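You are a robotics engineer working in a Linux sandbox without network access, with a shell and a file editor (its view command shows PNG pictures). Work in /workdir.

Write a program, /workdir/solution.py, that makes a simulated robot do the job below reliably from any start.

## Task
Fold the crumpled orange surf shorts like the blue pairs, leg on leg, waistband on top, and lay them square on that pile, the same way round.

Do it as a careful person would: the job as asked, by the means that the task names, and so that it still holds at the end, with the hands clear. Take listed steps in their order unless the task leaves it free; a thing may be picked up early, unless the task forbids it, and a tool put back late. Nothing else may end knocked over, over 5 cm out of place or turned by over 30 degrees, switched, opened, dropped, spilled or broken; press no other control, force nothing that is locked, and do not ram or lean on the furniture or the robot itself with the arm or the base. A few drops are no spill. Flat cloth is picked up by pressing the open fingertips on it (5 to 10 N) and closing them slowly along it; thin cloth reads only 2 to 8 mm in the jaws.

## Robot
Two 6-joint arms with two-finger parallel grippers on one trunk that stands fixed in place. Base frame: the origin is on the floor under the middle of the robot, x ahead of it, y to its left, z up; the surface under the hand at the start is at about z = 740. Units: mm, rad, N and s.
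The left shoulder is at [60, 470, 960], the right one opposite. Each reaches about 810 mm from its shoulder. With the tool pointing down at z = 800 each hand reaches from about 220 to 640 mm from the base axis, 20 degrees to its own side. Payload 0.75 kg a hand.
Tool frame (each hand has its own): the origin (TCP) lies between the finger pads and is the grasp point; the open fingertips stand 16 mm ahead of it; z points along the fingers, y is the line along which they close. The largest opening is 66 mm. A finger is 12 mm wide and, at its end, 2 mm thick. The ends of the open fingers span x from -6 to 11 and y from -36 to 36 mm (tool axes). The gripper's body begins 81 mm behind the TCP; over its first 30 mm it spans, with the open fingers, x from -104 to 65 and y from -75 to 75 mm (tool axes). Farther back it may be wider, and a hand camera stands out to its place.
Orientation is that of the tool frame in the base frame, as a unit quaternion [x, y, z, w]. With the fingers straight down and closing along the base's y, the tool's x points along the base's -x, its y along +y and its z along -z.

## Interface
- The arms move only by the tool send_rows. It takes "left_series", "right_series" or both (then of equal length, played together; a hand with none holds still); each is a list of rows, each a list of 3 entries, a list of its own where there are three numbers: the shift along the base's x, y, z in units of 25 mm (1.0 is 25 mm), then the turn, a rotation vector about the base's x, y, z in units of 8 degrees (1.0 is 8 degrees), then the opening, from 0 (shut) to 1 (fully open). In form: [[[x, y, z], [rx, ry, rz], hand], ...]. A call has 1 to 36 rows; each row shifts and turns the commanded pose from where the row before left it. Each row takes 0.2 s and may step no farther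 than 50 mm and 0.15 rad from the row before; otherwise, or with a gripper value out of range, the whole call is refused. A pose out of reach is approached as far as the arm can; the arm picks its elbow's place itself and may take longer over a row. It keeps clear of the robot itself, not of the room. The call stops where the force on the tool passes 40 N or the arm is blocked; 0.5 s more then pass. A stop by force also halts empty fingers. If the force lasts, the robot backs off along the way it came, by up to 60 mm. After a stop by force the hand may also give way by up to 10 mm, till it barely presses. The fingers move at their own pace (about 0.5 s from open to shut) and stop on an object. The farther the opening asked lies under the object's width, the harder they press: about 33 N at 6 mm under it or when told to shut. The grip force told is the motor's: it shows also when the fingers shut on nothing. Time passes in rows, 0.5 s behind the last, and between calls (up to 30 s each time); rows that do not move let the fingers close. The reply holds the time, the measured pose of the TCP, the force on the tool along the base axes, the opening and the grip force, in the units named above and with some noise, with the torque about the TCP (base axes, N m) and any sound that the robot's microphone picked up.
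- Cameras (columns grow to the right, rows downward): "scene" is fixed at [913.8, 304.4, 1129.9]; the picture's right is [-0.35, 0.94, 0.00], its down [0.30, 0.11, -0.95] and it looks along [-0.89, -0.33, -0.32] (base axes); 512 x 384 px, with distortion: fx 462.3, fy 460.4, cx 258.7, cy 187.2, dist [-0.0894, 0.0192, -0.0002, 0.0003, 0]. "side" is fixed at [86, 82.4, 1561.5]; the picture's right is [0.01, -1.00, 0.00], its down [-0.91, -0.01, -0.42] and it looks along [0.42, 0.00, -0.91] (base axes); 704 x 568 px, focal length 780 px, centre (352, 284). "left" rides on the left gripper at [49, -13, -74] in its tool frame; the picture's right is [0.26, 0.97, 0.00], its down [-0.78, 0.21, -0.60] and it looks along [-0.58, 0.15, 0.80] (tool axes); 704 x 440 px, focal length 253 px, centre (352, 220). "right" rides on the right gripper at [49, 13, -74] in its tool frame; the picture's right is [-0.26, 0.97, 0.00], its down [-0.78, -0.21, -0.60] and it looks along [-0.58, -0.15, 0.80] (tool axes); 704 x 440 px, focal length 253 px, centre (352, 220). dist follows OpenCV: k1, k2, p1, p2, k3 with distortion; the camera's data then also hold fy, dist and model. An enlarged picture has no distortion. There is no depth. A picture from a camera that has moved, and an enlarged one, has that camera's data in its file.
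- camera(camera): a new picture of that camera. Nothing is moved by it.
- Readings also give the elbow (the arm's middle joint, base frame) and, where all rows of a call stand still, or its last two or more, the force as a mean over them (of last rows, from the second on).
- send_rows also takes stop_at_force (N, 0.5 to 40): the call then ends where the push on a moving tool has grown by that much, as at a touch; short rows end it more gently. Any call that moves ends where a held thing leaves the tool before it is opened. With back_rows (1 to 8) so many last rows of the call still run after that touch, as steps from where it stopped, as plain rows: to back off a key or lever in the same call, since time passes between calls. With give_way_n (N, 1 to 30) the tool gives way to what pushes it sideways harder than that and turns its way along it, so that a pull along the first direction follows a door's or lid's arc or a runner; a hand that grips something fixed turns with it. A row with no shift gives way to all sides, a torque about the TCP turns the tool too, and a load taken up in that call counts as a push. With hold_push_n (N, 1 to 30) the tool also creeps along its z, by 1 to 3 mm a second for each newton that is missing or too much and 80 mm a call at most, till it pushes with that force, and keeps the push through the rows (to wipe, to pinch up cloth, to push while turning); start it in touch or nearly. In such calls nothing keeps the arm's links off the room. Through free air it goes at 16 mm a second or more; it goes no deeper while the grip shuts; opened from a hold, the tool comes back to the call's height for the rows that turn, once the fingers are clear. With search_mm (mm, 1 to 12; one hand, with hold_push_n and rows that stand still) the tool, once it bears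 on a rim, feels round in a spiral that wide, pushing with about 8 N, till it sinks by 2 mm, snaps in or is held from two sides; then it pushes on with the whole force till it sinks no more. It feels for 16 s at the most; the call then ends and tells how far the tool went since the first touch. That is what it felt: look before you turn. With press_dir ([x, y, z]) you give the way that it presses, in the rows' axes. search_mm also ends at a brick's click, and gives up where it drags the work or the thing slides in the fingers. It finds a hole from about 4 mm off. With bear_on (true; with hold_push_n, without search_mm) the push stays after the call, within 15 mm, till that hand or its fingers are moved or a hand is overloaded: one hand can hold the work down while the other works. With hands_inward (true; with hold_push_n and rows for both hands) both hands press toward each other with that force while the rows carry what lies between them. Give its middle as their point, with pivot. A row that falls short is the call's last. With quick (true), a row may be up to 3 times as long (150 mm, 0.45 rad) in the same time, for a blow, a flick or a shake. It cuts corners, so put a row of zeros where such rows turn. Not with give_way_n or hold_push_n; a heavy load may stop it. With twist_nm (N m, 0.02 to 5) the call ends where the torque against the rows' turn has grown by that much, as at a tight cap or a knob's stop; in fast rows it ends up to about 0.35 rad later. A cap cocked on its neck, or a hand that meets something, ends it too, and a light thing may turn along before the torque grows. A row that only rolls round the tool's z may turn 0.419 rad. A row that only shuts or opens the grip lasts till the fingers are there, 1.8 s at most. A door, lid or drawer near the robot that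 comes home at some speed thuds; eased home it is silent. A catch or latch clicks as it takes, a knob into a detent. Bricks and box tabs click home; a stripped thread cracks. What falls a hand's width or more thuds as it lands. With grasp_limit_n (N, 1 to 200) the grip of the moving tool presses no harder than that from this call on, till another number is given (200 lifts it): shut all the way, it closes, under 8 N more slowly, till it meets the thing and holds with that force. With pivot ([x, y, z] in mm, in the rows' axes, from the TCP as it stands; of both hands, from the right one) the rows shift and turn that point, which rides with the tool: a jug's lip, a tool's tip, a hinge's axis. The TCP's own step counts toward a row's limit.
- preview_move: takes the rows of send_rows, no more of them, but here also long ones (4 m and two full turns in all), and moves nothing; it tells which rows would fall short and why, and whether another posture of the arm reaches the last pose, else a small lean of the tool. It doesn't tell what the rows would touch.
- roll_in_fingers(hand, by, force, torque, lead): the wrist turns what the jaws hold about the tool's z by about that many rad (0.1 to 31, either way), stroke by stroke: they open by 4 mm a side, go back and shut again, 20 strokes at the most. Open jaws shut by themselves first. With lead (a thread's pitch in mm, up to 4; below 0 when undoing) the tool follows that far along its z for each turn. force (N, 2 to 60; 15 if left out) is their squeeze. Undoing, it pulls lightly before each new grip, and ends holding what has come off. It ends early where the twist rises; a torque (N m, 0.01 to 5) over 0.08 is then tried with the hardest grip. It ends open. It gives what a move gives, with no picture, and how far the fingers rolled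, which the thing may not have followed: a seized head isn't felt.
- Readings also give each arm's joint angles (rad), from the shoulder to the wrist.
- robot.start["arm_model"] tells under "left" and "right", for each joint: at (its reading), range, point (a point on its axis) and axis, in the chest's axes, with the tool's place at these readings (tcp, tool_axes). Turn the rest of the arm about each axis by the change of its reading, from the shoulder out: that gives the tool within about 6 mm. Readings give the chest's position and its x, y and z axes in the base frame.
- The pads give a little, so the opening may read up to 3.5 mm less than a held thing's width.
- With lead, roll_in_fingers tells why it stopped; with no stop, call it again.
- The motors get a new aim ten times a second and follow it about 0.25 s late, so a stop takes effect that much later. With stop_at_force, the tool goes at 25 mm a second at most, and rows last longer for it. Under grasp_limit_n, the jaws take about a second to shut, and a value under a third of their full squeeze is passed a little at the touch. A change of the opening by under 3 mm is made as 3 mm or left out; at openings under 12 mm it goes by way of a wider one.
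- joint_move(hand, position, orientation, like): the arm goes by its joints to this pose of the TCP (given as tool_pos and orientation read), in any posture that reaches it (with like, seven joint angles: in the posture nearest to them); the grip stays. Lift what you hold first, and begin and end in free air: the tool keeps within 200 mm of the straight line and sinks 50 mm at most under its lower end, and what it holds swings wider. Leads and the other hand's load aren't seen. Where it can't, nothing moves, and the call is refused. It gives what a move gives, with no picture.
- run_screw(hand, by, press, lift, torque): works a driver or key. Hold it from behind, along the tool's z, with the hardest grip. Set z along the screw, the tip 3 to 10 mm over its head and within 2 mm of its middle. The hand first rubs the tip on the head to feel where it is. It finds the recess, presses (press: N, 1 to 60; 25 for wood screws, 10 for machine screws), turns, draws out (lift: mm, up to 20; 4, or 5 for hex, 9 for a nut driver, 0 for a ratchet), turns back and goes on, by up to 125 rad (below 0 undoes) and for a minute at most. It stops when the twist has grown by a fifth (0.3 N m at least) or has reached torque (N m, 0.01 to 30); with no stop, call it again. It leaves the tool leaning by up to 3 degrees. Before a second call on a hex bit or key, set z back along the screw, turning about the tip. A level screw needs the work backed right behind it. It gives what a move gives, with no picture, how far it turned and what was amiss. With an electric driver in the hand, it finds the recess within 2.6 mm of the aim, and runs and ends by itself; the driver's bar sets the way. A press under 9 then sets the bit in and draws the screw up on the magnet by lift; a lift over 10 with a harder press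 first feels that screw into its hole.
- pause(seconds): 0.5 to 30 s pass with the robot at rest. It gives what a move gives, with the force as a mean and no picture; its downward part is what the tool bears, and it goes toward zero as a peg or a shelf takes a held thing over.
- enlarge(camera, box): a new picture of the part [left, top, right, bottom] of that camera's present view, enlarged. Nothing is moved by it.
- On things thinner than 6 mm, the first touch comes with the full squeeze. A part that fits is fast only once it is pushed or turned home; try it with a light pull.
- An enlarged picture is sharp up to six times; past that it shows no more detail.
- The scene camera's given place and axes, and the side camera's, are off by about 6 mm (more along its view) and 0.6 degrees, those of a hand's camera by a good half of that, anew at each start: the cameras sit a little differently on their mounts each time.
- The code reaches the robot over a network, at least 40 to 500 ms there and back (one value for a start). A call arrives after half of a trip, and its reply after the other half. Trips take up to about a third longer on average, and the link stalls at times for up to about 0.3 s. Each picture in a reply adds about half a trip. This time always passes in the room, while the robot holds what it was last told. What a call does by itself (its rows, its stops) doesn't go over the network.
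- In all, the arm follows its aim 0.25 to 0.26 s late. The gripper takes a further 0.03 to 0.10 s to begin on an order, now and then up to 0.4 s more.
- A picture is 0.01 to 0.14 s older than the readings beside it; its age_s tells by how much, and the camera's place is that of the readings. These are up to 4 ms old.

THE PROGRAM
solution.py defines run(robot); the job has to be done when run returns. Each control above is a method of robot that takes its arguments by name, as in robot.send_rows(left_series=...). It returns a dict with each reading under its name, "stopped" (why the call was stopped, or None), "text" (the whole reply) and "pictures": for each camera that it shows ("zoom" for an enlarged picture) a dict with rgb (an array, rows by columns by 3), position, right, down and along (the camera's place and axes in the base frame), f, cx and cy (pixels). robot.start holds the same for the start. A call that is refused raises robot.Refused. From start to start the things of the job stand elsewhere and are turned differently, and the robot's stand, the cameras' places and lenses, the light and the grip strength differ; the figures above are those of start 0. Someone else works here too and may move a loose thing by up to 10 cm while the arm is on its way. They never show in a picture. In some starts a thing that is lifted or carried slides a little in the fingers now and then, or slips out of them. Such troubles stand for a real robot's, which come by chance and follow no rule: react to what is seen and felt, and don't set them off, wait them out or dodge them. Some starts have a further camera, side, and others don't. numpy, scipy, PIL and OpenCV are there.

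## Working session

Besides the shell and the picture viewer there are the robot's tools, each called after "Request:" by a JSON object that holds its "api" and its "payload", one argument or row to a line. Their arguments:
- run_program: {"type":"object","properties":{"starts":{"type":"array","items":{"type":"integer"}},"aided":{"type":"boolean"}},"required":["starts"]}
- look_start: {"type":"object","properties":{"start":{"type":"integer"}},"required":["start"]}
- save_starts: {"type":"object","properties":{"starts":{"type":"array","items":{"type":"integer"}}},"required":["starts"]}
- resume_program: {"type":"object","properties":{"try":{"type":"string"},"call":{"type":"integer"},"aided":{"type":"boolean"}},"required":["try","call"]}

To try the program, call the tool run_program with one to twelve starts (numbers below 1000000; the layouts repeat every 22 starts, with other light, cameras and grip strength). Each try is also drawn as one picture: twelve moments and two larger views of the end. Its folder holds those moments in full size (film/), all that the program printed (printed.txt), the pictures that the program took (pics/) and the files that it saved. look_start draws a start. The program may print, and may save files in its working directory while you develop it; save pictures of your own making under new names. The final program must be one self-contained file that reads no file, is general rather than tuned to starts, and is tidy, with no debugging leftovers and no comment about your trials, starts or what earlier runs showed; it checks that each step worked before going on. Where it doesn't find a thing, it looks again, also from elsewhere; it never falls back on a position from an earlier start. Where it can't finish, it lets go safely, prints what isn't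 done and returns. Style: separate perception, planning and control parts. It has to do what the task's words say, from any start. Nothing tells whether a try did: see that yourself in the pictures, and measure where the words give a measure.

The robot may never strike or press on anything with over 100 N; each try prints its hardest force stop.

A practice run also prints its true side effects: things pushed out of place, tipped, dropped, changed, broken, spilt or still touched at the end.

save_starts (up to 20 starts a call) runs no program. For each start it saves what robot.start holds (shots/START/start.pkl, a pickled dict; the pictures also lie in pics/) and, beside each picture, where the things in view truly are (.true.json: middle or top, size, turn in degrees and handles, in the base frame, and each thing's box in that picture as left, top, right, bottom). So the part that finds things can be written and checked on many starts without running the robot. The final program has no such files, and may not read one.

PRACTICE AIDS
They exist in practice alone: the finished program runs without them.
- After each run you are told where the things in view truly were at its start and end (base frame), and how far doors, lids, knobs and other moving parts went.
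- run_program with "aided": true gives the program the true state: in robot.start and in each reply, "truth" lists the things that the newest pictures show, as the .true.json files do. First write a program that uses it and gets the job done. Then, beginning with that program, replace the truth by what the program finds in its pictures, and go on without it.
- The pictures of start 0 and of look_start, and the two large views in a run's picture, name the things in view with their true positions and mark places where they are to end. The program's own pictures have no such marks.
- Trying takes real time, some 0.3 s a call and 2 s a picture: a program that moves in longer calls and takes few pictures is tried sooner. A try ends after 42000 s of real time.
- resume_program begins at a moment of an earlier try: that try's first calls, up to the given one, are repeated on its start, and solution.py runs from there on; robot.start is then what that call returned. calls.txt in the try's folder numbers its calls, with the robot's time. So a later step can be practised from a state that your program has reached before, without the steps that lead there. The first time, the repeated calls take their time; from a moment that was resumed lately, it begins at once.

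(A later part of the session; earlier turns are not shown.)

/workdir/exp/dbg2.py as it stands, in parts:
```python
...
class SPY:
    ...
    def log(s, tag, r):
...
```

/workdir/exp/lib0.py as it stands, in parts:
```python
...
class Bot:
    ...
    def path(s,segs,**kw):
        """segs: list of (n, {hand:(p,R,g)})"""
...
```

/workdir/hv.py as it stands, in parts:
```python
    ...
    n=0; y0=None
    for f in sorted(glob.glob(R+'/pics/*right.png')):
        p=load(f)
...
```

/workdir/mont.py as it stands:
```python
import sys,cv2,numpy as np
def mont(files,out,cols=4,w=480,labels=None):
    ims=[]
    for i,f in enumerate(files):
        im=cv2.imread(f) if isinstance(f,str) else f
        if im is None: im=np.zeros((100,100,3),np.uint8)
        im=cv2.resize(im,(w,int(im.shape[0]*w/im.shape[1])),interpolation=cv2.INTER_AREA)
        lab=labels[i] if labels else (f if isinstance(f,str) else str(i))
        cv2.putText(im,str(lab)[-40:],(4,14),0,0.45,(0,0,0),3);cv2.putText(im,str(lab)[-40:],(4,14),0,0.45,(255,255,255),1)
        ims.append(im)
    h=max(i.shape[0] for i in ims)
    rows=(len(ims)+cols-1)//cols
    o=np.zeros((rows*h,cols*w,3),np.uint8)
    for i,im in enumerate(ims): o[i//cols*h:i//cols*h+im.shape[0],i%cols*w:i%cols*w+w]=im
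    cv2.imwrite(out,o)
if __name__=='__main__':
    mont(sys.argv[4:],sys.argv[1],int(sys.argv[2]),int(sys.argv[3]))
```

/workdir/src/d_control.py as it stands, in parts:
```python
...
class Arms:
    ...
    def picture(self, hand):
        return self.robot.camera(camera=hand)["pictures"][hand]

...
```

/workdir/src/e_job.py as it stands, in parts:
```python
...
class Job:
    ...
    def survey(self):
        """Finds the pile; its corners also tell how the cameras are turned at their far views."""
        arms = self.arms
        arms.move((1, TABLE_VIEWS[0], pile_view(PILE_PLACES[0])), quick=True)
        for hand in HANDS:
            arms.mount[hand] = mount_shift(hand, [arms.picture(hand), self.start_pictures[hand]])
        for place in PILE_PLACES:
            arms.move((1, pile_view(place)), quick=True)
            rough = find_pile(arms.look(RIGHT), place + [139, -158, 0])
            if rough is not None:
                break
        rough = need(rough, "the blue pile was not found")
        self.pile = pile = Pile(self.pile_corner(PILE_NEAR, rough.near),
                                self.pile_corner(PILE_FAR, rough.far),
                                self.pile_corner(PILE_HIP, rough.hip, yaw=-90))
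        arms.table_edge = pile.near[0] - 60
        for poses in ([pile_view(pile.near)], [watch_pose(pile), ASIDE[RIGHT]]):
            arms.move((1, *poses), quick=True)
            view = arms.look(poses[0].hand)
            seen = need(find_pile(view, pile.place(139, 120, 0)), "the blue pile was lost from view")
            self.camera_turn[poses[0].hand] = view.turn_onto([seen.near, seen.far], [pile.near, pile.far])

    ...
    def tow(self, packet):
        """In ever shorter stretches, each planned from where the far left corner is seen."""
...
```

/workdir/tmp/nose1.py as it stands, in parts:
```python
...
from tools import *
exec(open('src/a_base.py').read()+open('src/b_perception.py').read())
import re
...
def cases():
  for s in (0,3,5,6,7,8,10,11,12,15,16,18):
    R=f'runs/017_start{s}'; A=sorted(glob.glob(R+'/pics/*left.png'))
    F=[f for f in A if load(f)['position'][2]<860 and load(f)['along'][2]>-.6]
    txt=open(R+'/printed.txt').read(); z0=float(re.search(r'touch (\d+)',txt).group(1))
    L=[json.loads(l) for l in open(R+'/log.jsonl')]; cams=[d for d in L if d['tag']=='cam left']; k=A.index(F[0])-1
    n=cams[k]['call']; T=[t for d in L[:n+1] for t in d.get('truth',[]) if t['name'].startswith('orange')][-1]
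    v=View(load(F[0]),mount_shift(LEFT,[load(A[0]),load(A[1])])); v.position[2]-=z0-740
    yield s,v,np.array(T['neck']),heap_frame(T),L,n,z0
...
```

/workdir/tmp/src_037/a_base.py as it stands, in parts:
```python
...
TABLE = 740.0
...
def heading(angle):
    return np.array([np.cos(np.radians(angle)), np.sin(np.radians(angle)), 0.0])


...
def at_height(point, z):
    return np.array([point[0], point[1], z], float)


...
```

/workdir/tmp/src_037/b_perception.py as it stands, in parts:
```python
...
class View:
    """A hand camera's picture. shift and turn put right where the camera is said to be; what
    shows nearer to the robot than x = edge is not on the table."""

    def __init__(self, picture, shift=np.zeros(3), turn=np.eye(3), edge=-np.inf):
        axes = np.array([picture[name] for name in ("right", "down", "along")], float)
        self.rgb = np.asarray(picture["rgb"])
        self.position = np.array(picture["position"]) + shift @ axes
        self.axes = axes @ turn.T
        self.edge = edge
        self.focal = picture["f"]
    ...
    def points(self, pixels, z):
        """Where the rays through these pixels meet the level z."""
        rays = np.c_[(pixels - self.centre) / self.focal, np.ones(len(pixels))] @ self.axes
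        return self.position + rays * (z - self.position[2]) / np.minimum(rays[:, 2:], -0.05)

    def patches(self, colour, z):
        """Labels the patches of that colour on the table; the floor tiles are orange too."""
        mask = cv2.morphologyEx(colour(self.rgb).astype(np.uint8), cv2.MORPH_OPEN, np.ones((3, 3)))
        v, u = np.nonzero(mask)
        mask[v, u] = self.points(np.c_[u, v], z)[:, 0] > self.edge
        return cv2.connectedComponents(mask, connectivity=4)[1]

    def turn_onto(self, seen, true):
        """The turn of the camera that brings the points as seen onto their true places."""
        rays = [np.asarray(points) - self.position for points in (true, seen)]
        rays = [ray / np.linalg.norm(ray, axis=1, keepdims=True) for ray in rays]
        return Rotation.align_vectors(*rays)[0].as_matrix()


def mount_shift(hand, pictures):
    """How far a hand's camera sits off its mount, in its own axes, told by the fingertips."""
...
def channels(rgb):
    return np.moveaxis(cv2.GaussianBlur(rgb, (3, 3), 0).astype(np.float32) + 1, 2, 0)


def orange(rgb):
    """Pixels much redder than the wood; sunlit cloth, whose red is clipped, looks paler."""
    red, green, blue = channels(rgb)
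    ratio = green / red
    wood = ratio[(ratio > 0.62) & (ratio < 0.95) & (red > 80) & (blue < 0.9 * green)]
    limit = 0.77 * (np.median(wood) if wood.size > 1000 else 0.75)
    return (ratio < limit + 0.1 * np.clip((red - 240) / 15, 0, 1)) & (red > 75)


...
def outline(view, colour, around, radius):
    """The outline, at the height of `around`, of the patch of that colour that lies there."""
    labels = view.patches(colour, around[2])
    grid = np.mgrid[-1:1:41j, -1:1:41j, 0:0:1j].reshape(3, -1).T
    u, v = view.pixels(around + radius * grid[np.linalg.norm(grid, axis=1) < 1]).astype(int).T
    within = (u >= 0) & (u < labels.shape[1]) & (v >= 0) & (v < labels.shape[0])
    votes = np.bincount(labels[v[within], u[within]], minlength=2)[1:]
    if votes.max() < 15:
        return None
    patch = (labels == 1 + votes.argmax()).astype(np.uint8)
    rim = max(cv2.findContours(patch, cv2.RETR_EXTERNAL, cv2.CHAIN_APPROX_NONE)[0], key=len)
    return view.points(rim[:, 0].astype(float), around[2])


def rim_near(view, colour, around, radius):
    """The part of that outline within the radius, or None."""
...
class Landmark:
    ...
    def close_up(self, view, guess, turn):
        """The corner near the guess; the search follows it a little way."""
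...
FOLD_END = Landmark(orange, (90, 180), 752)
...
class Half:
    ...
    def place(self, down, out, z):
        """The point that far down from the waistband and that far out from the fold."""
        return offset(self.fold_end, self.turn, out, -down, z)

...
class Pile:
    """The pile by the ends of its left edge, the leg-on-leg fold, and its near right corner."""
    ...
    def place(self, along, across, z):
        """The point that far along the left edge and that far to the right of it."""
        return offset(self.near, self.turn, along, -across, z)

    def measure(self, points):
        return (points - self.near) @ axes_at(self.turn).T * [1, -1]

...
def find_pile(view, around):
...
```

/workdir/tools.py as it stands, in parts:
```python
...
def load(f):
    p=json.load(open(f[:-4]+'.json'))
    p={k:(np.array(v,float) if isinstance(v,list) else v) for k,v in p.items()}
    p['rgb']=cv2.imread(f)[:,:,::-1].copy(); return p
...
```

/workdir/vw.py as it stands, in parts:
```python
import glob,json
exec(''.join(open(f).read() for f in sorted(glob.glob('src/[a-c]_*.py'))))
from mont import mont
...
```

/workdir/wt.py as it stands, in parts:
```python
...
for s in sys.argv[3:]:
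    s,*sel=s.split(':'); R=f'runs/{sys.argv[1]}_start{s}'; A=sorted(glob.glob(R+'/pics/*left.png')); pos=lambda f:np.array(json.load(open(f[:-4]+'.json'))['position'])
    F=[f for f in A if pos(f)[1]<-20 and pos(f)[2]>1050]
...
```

View /workdir/tmp/a3.png

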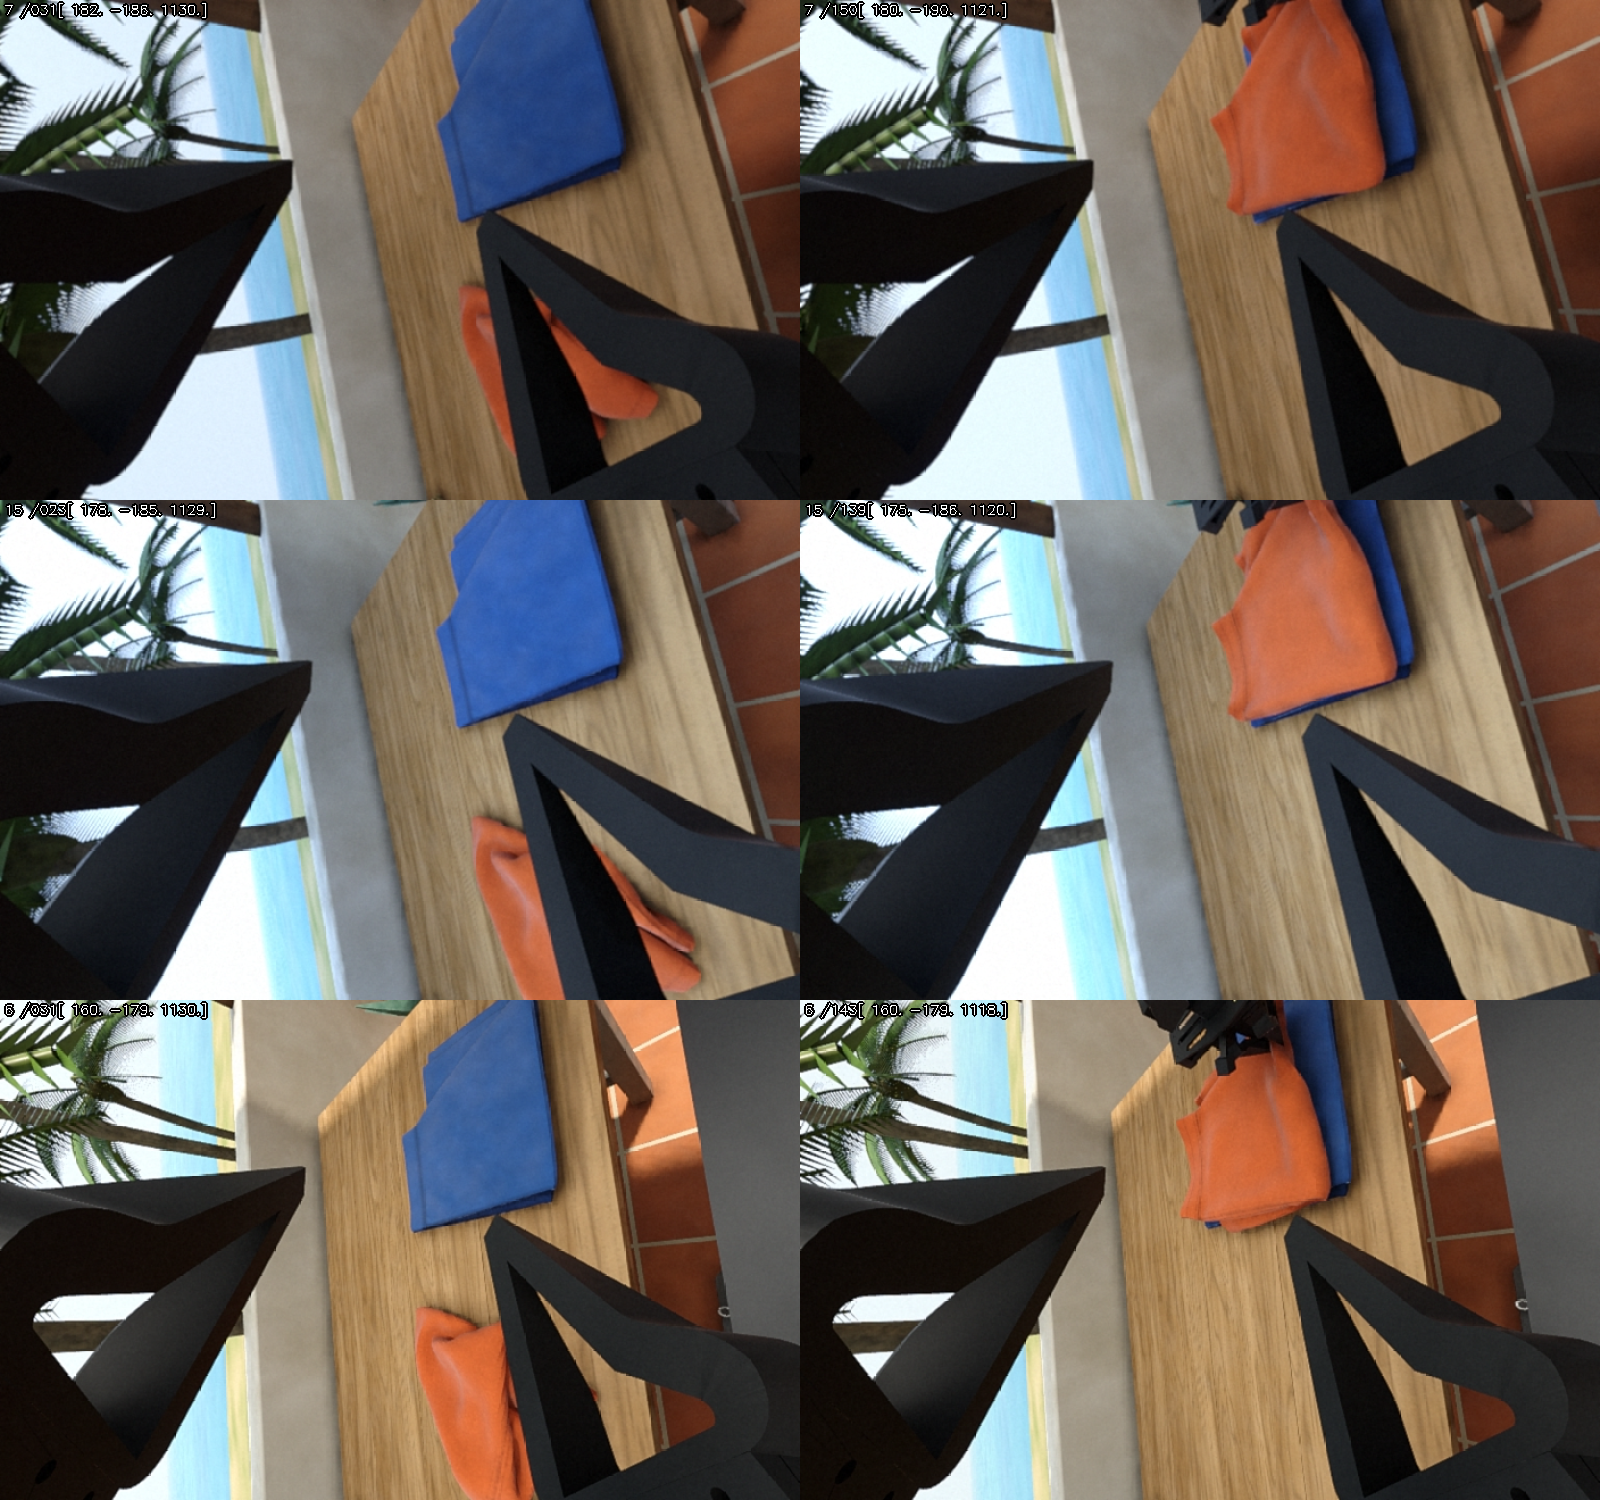

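```bash
cd /workdir; cat tools.py | head -40; python - <<'E'
import sys; sys.path.insert(0,'/workdir')
from tools import *
F=['runs/038_start18/pics/%03d_left.png'%i for i in (81,83,86,88)]
mont([cv2.imread(f) for f in F],'tmp/a1.png',2,700,[f[-12:] for f in F])
E
```

```text
import numpy as np, cv2, json, glob, pickle
from mont import mont
np.set_printoptions(suppress=True,precision=1,linewidth=200)
def load(f):
    p=json.load(open(f[:-4]+'.json'))
    p={k:(np.array(v,float) if isinstance(v,list) else v) for k,v in p.items()}
    p['rgb']=cv2.imread(f)[:,:,::-1].copy(); return p
def proj(p,P):
    d=np.asarray(P,float)-p['position']; z=d@p['along']; z=np.where(z>1,z,np.nan); x=d@p['right']/z; y=d@p['down']/z
    if 'dist' in p:
        k=p['dist']; r=x*x+y*y; s=1+k[0]*r+k[1]*r*r; x,y=x*s,y*s
    return np.stack([p['cx']+p['f']*x,p['cy']+p.get('fy',p['f'])*y],-1)
def rect(p,z=742,x=(150,950),y=(-750,750),s=1.0,grid=True):
    X,Y=np.meshgrid(np.arange(x[1],x[0],-s),np.arange(y[1],y[0],-s),indexing='ij')
    uv=np.nan_to_num(proj(p,np.stack([X,Y,np.full_like(X,z)],-1)),nan=-10).astype(np.float32)
    im=cv2.remap(p['rgb'],uv[...,0]-.5,uv[...,1]-.5,cv2.INTER_CUBIC)[:,:,::-1].copy()
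    if grid: im=drawgrid(im,x,y,s)
    return im
def drawgrid(im,x,y,s):
    for gx in range(int(np.ceil(x[0]/100))*100,x[1],100):
        for gy in range(int(np.ceil(y[0]/100))*100,y[1],100):
            cv2.drawMarker(im,(int((y[1]-gy)/s),int((x[1]-gx)/s)),(255,255,255),cv2.MARKER_CROSS,5)
        cv2.putText(im,str(gx),(2,int((x[1]-gx)/s)+4),0,.4,(255,255,0),1)
    for gy in range(int(np.ceil(y[0]/100))*100,y[1],100): cv2.putText(im,str(gy),(int((y[1]-gy)/s)-12,im.shape[0]-4),0,.4,(255,255,0),1)
    return im
def ray(p,u,v):
    d=p['along']+p['right']*(u-p['cx'])/p['f']+p['down']*(v-p['cy'])/p.get('fy',p['f']); return d/np.linalg.norm(d)
def tri(*obs):
    A=np.zeros((3,3));b=np.zeros(3)
    for p,u,v in obs:
        d=ray(p,u,v); M=np.eye(3)-np.outer(d,d); A+=M; b+=M@p['position']
    x=np.linalg.solve(A,b); return x,[round(float(np.linalg.norm(np.cross(x-p['position'],ray(p,u,v)))),1) for p,u,v in obs]
```

View /workdir/tmp/a1.png

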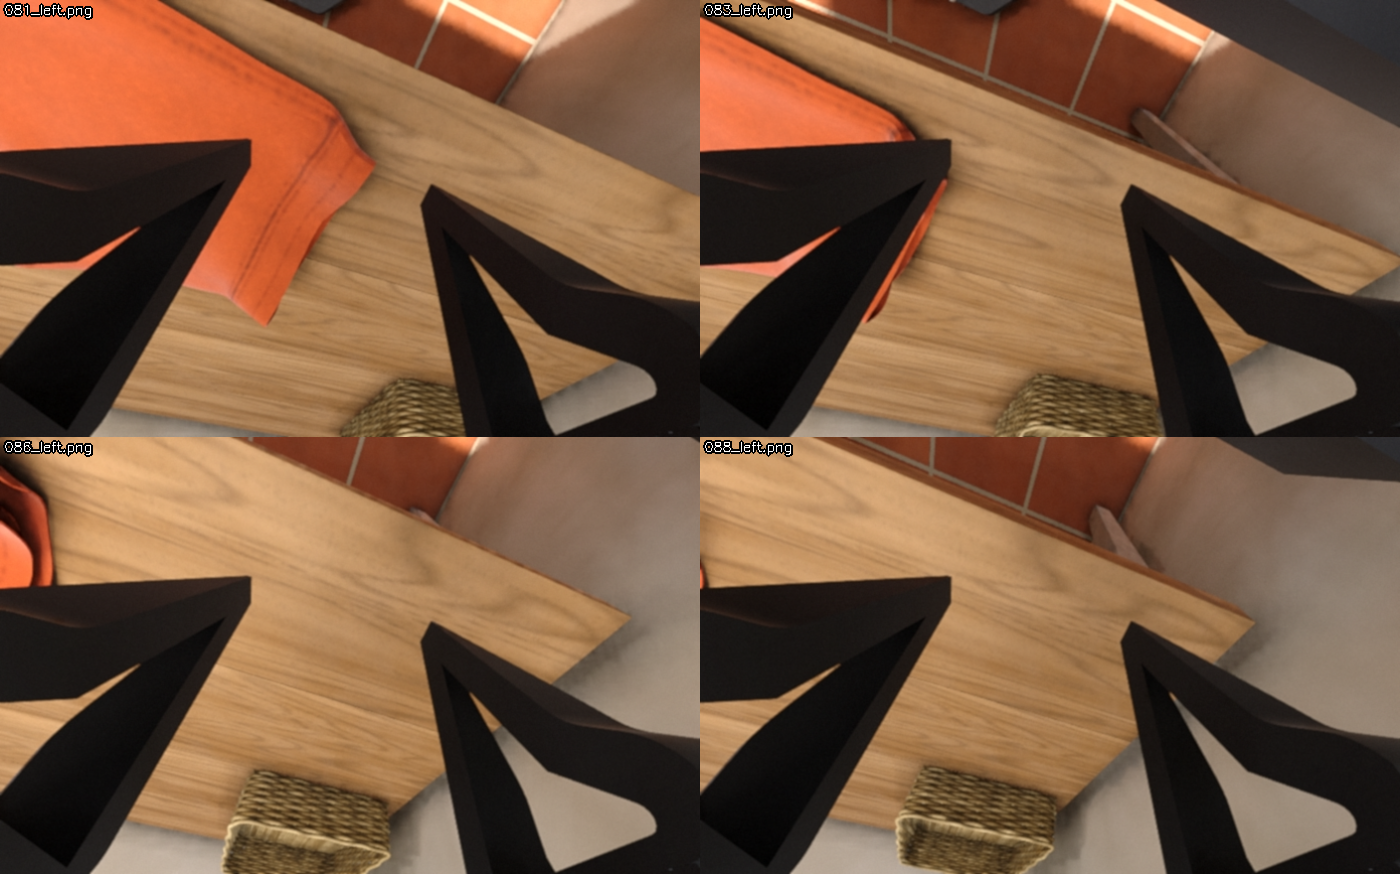

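```bash
cd /workdir; python - <<'E'
def sub(f,a,b):
    s=open(f).read(); assert s.count(a)==1,(f,a); open(f,'w').write(s.replace(a,b))
B,D,J='src/b_perception.py','src/d_control.py','src/e_job.py'
sub(B,'''    """A hand camera's picture. shift and turn put right where the camera is said to be; what
    shows nearer to the robot than x = edge is not on the table."""''','''    """A hand camera's picture. shift and turn put right where the camera is said to be; the
    table's near edge is expected at x = edge."""''')
sub(B,'''    def patches(self, colour, z):
        """Labels the patches of that colour on the table; the floor tiles are orange too."""
        mask = cv2.morphologyEx(colour(self.rgb).astype(np.uint8), cv2.MORPH_OPEN, np.ones((3, 3)))
        v, u = np.nonzero(mask)
        mask[v, u] = self.points(np.c_[u, v], z)[:, 0] > self.edge
        return cv2.connectedComponents(mask, connectivity=4)[1]
''','''    def on_table(self, colour, least):
        """The pixels of that colour, but for specks under `least` wide, and their places."""
        mask = cv2.morphologyEx(colour(self.rgb).astype(np.uint8), cv2.MORPH_OPEN, np.ones((least, least)))
        v, u = np.nonzero(mask)
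        return (v, u), self.points(np.c_[u, v], TABLE)

    def near_edge(self, y):
        """Where the wood begins at these y; where it is hidden, a little short of the guess."""
        places = self.on_table(wood, 5)[1]
        places = places[np.abs(places[:, 0] - self.edge + 5) < 40]
        if not len(places):
            return self.edge - 18
        places = places[np.argsort(places[:, 0])]
        strips, first = np.unique(np.round(places[:, 1] / 20), return_index=True)
        return np.interp(y, 20 * strips, places[first, 0])

    def patches(self, colour):
        """Labels the patches of that colour on the table; the floor tiles are orange too."""
        pixels, places = self.on_table(colour, 3)
        mask = np.zeros(self.rgb.shape[:2], np.uint8)
        mask[pixels] = places[:, 0] > self.near_edge(places[:, 1]) + 1
        return cv2.connectedComponents(mask, connectivity=4)[1]
''')
sub(B,'view.patches(colour, around[2])','view.patches(colour)')
sub(B,'''def orange(rgb):
    """Pixels much redder than the wood; sunlit cloth, whose red is clipped, looks paler."""
    red, green, blue = channels(rgb)
    ratio = green / red
    wood = ratio[(ratio > 0.62) & (ratio < 0.95) & (red > 80) & (blue < 0.9 * green)]
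    limit = 0.77 * (np.median(wood) if wood.size > 1000 else 0.75)
    return (ratio < limit + 0.1 * np.clip((red - 240) / 15, 0, 1)) & (red > 75)
''','''def paleness(red, green, blue_):
    """The share of green in each pixel, against the share that it has in the wood."""
    ratio = green / red
    tan = ratio[(ratio > 0.62) & (ratio < 0.95) & (red > 80) & (blue_ < 0.9 * green)]
    return ratio / (np.median(tan) if tan.size > 1000 else 0.75)


def orange(rgb):
    """Pixels much redder than the wood; sunlit cloth, whose red is clipped, looks paler."""
    red, green, blue_ = channels(rgb)
    return (paleness(red, green, blue_) < 0.77 + 0.13 * np.clip((red - 240) / 15, 0, 1)) & (red > 75)


def wood(rgb):
    red, green, blue_ = channels(rgb)
    return (np.abs(paleness(red, green, blue_) - 1) < 0.09) & (red > 75) & (red < 245) & (blue_ < 0.9 * green)
''')
sub(J,'pile.near[0] - 60','pile.near[0] - 42')
E
cat > tmp/edge.py <<'E'
import sys; sys.path.insert(0,'.')
from tools import *
import os,re,random
def mod(d):
    g={'__name__':'m'+d.replace('/','')}; import types; m=types.ModuleType(g['__name__']); sys.modules[g['__name__']]=m
    exec(''.join(open(f).read() for f in sorted(glob.glob(d+'/[a-c]_*.py'))),m.__dict__); return m
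if __name__=='__main__':
  N,O=mod('src'),mod('tmp/src_037'); out=[]; n=0
  for R in sorted(glob.glob('runs/03[78]_start*')):
    a=re.search(r'pile (\S+) \S+ err (\S+)',open(R+'/printed.txt').read()); x=float(a[1])+float(a[2])
    for f in sorted(glob.glob(R+'/pics/*left.png')+glob.glob(R+'/pics/*right.png'))[14:]:
        p=load(f)
        if p['position'][0]>420: continue
        n+=1; a=N.View(p,edge=x-42).patches(N.orange); b=O.View(p,edge=x-60).patches(O.orange,752)
        big=lambda l:l==1+np.bincount(l.ravel(),minlength=2)[1:].argmax()
        A,B=big(a),big(b)
        if B.sum()>3000 or A.sum()>3000: out.append(((A^B).sum(),f,A,B,a>0))
  out.sort(key=lambda r:-r[0]); print(n,[r[0] for r in out[:60]]); ims=[]
  for d,f,A,B,a in out[:20]:
    im=cv2.imread(f); im[a&~A]=(0,255,255); im[A&~B]=(0,255,0); im[B&~A]=(255,0,255); ims.append(im)
  mont(ims,'tmp/a1.png',4,400,[r[1][5:].replace('/pics','') for r in out[:20]])
E
time python tmp/edge.py
```

```text
526 [np.int64(7265), np.int64(6969), np.int64(5722), np.int64(4973), np.int64(4043), np.int64(3971), np.int64(3915), np.int64(3696), np.int64(1730), np.int64(513), np.int64(490), np.int64(473), np.int64(417), np.int64(359), np.int64(231), np.int64(211), np.int64(112), np.int64(83), np.int64(40), np.int64(33), np.int64(6), np.int64(5), np.int64(4), np.int64(2), np.int64(2), np.int64(2), np.int64(1), np.int64(1), np.int64(0), np.int64(0), np.int64(0), np.int64(0), np.int64(0), np.int64(0), np.int64(0), np.int64(0), np.int64(0), np.int64(0), np.int64(0), np.int64(0), np.int64(0), np.int64(0), np.int64(0), np.int64(0), np.int64(0), np.int64(0), np.int64(0), np.int64(0), np.int64(0), np.int64(0), np.int64(0), np.int64(0), np.int64(0), np.int64(0), np.int64(0), np.int64(0), np.int64(0), np.int64(0), np.int64(0), np.int64(0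)]
real	0m43.729s
user	0m56.416s
sys	0m5.710s
```

View /workdir/tmp/a1.png

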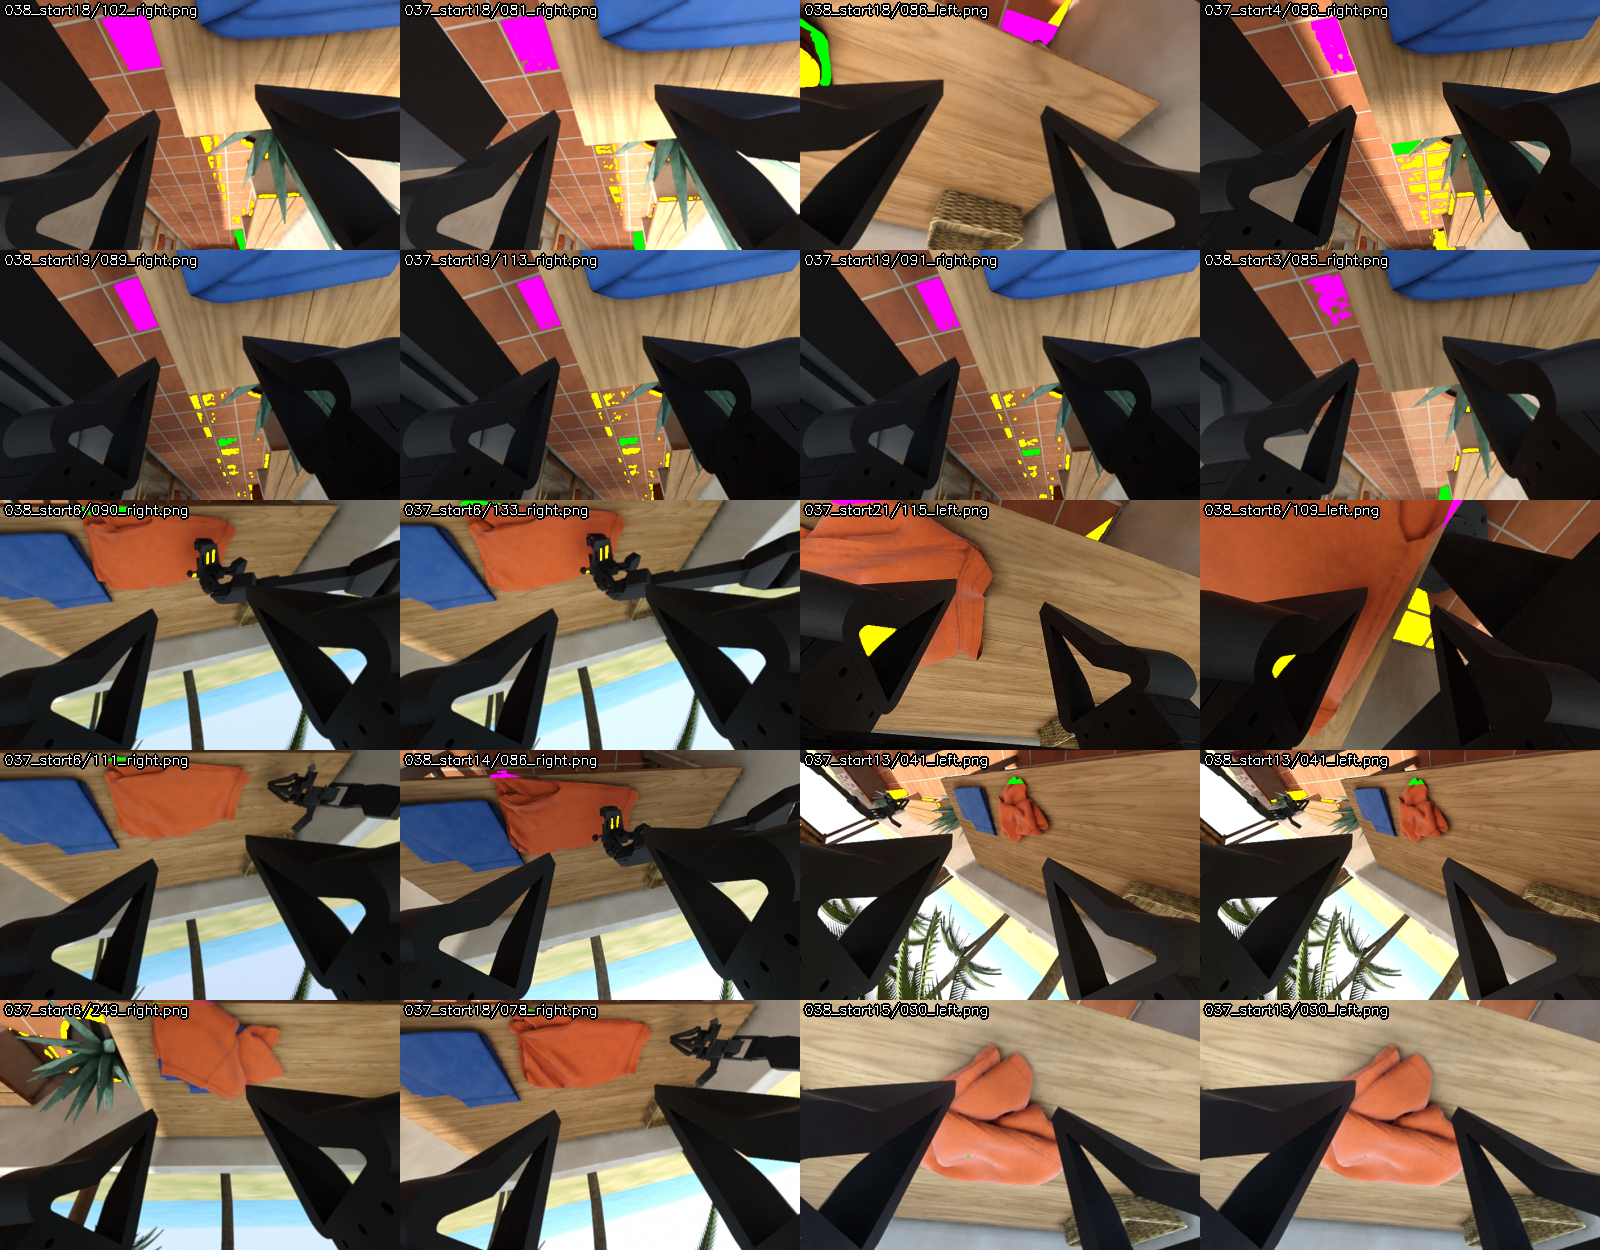

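```bash
cd /workdir; cat > tmp/r18.py <<'E'
import sys; sys.path.insert(0,'.'); sys.path.insert(0,'tmp')
from tools import *
from edge import mod
N,O=mod('src'),mod('tmp/src_037'); R='runs/038_start18/pics/'
m=N.mount_shift('left',[load(R+'002_left.png'),load(R+'000_left.png')]); print(m)
for n,g in ((81,[274,235,752]),(83,[228,330,752])):
  p=load(R+'%03d_left.png'%n)
  for M,e in ((O,283-60),(N,283-42)):
    v=M.View(p,m,edge=e); g=np.array(g,float)
    print(n,M.FOLD_END.close_up(v,g,0),[ (lambda r:None if r is None else (len(r),r.min(0),r.max(0)))(M.rim_near(v,M.orange,g,r)) for r in (140,70)])
  print(v.near_edge(np.arange(100,400,30)))
E
python tmp/r18.py
```

```text
[ 3.3 -0.2  7.6]
81 [228.1 330.5 752. ] [(568, array([264.1,  95.4, 752. ]), array([413.6, 269.8, 752. ])), (188, array([272.2, 165.2, 752. ]), array([335.3, 269.8, 752. ]))]
81 [280.9 269.8 752. ] [(568, array([264.1,  95.4, 752. ]), array([413.6, 269.8, 752. ])), (188, array([272.2, 165.2, 752. ]), array([335.3, 269.8, 752. ]))]
[259.7 259.7 254.4 251.  252.6 256.3 258.8 261.8 206.6 201.5]
83 [256.  476.2 752. ] [(835, array([232.4, 190.4, 752. ]), array([265. , 465.4, 752. ])), (228, array([223. , 289.7, 752. ]), array([243.6, 343.3, 752. ]))]
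83 [260.8 243.8 752. ] [(140, array([267.1, 195.7, 752. ]), array([302.9, 243.8, 752. ])), None]
[244.9 242.3 236.8 239.  235.5 240.8 248.7 252.1 255.6 258.7]
```

```bash
cd /workdir; cat > tmp/towd.py <<'E'
import sys; sys.path.insert(0,'.'); sys.path.insert(0,'tmp')
from tools import *
from edge import mod
import re,pickle
from scipy.spatial.transform import Rotation as Rot
M=mod('src')
def tip(d,h): return np.array(d[h+'_tool_pos'])+16*Rot.from_quat(d[h+'_orientation']).as_matrix()[:,2]
I=lambda v:' '.join('%4.0f'%x for x in np.ravel(v))
D={}
for R in sorted(sum([glob.glob(g) for g in sys.argv[1:]],[])):
    txt=open(R+'/printed.txt').read()
    if ' over ' not in txt: continue
    L=[json.loads(l) for l in open(R+'/log.jsonl')]
    b=[x for d in L for x in d.get('truth',[]) if 'blue' in x['name'] and x['centre'][2]>758][0]
    c=np.array(b['centre'],float); t=b['yaw']+90; n=c-139*M.heading(t)+158.5*M.heading(t+90); pile=M.Pile(n,M.at_height(n+278*M.heading(t),770),n+280*M.heading(t-90))
    A=sorted(glob.glob(R+'/pics/*left.png')); pos=lambda f:np.array(json.load(open(f[:-4]+'.json'))['position'])
    F=[f for f in A if pos(f)[1]<-20 and pos(f)[2]>1050 and pos(f)[0]<260]
    m=M.mount_shift('left',[load(A[1]),load(A[0])]); v=M.View(load(F[0]),m,edge=n[0]-42); s=M.find_pile(v,pile.place(139,120,0)); turn=v.turn_onto([s.near,s.far],[pile.near,pile.far])
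    k0=max(k for k,d in enumerate(L) if 'aim' in d and d['aim']['left'][6]==0); rows=[]; t=None; pics={}
    for f in F[1:]:
        p=load(f); pics[tuple(np.round(p['position'],1))+(f,)]=p
    F=F[1:]; i=0; Cc=tip(L[k0],'left')
    for k in range(k0+1,len(L)):
        d=L[k]; o=[x for x in d.get('truth',[]) if x['name'].startswith('orange')]
        if 'right_tool_pos' in d: g=tip(d,'right')
        if d['aim']['right'][6]>0 or not o: continue
        if d['tag']=='cam left' or not rows:
            t=o[0]; rows.append(dict(g=g,q=np.array(t['corners']),neck=np.array(t['neck']),own=np.array(t['own_corners']),f=F[i] if d['tag']=='cam left' else None)); i+=d['tag']=='cam left'
    t=[x for d in L for x in d.get('truth',[]) if x['name'].startswith('orange')][-1]
    D[R]=dict(pile=pile.__dict__,m=m,turn=turn,rows=rows,C=Cc,final=t)
    print(R,'C',I(pile.measure(Cc)))
    for r in rows: print('   g',I(pile.measure(r['g'])),'|',', '.join(I(x) for x in pile.measure(r['q'])),'| N',I(pile.measure(r['neck'])))
pickle.dump(D,open('tmp/tow.pkl','wb'))
E
python tmp/towd.py 'runs/03[78]_start*' | head -64
```

```text
runs/037_start1 C   76  -18
   g  208  111 |   49    3,  240  164,  352  -86,  218 -204 | N  218 -204
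   g  191  224 |   41   87,  219  279,  359   44,  244  -96 | N  244  -96
   g  111  244 |   18   62,  120  307,  333  134,  278  -37 | N  278  -37
   g   72  229 |   12   39,   72  296,  313  165,  286  -11 | N  286  -10
   g   49  222 |   10   24,   42  288,  303  173,  295   11 | N  286    7
   g   32  209 |   11   12,   18  273,  290  186,  294   23 | N  286   18
   g   30  208 |   11   11,   15  273,  288  187,  294   25 | N  286   19
   g   30  208 |   11   11,   15  273,  288  187,  294   25 | N  286   20
   g   30  208 |   11   10,   15  273,  288  187,  294   25 | N  286   20
runs/037_start15 C   77  -19
   g  212  117 |   41   -1,  241  159,  357   26,  196 -215 | N  200 -210
   g  183  231 |   41   74,  205  279,  356   31,  239  -99 | N  240  -98
   g  107  250 |   23   53,  113  301,  279  246,  267  -44 | N  267  -40
   g   66  240 |   23   23,   64  290,  236  267,  276  -25 | N  277  -22
   g   26  222 |   21    4,   18  273,  297  174,  282    3 | N  282    3
   g    7  210 |   -6  261,  281  196,  281   18,   23   -8 | N  281   18
   g   -4  200 |  -20  249,  272  204,  282   25,   25  -15 | N  282   25
   g   17  219 |   -4  263,  272  204,  273   17,   10    0 | N  281   25
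   g    4  207 |  -16  254,  272  204,  273   17,   12   -3 | N  281   25
runs/037_start19 C   69  -33
   g  206  107 |   44  -21,  238  157,  343 -110,  206 -221 | N  206 -221
   g  211  224 |   49   88,  248  266,  354    5,  214 -111 | N  214 -111
   g  127  249 |   27   68,  143  309,  340  104,  257  -55 | N  257  -55
   g   82  238 |   19   44,   84  303,  324  141,  269  -37 | N  271  -36
   g   58  232 |   15   34,   55  298,  307  158,  277  -19 | N  273  -18
   g   36  220 |   13   20,   27  287,  296  168,  281   -4 | N  276   -4
   g   18  207 |   15    8,    3  273,  283  180,  283    7 | N  278    7
   g   29  221 |   12   18,   11  283,  282  181,  281    8 | N  276    8
   g   14  206 |   12   10,   -4  270,  279  183,  281   10 | N  277   10
runs/037_start4 C   66  -16
   g  205  113 |   37   -5,  258  170,  371  -67,  251 -192 | N  251 -192
   g  191  221 |   34   84,  241  278,  367   56,  253  -83 | N  256  -81
   g  114  239 |   17   61,  145  314,  342  146,  290  -25 | N  290  -19
   g   74  225 |   12   38,   88  306,  319  181,  298    4 | N  294    9
   g   38  203 |   13    9,   35  285,  283  203,  298   30 | N  293   34
runs/037_start6 C   58  -24
   g  201  108 |    6  -34,  230  143,  345  -66,  202 -229 | N  230 -197
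   g  210  219 |   19 -108,  235  257,  361  116,  241 -179 | N  287  -84
   g  130  251 |   20 -109,  139  299,  342  174,  300 -143 | N  307    1
   g   82  256 |   21 -110,   86  308,  309  224,  323 -116 | N  303   46
   g   52  255 |   21 -110,   52  307,  280  246,  331  -97 | N  294   71
   g    7  250 |    2  302,  235  269,  332  -76,   20 -110 | N  274  104
   g   45  261 |   21 -110,   30  315,  235  269,  332  -77 | N  274  103
   g  -70  209 |  -83  264,   89  309,  331  -20,  181 -195 | N  229  143
   g  -25  239 |  -52  276,   88  309,  330  -18,  182 -194 | N  229  143
runs/037_start7 C   82  -15
   g  220  124 |   45    3,  265  177,  347 -107,  216 -206 | N  213 -205
   g  171  239 |   35   70,  207  301,  357   45,  249  -96 | N  249  -96
   g  100  257 |   17   53,  117  322,  338  118,  271  -45 | N  274  -42
   g   63  244 |   11   34,   64  309,  322  143,  278  -35 | N  280  -30
   g   59  249 |    9   32,   60  313,  317  148,  281  -28 | N  279  -24
   g   23  231 |    5   14,   13  293,  297  166,  285   -5 | N  281   -1
   g   21  235 |    5   13,   14  297,  295  168,  284   -3 | N  280    2
   g   15  238 |    1   13,    8  299,  288  174,  282    3 | N  278    8
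   g  -12  219 |  -28  280,  267  191,  279   20,   -0    0 | N  275   24
runs/037_start9 C   71  -32
   g  210  114 |   35  -26,  245  155,  340  -97,  208 -206 | N  206 -205
   g  192  233 |   38   62,  219  277,  351   40,  231  -91 | N  231  -91
   g  110  249 |   22   41,  122  305,  328  124,  262  -37 | N  259  -38
   g   70  236 |   17   23,   74  297,  268  218,  266  -23 | N  265  -23
   g   49  231 |   15   15,   48  293,  244  231,  267   -8 | N  265   -7
   g   27  219 |   16    3,   20  280,  221  241,  269    5 | N  266    5
   g   28  219 |   16    2,   21  281,  221  241,  269    5 | N  266    5Exception ignored on flushing sys.stdout:
BrokenPipeError: [Errno 32] Broken pipe
```

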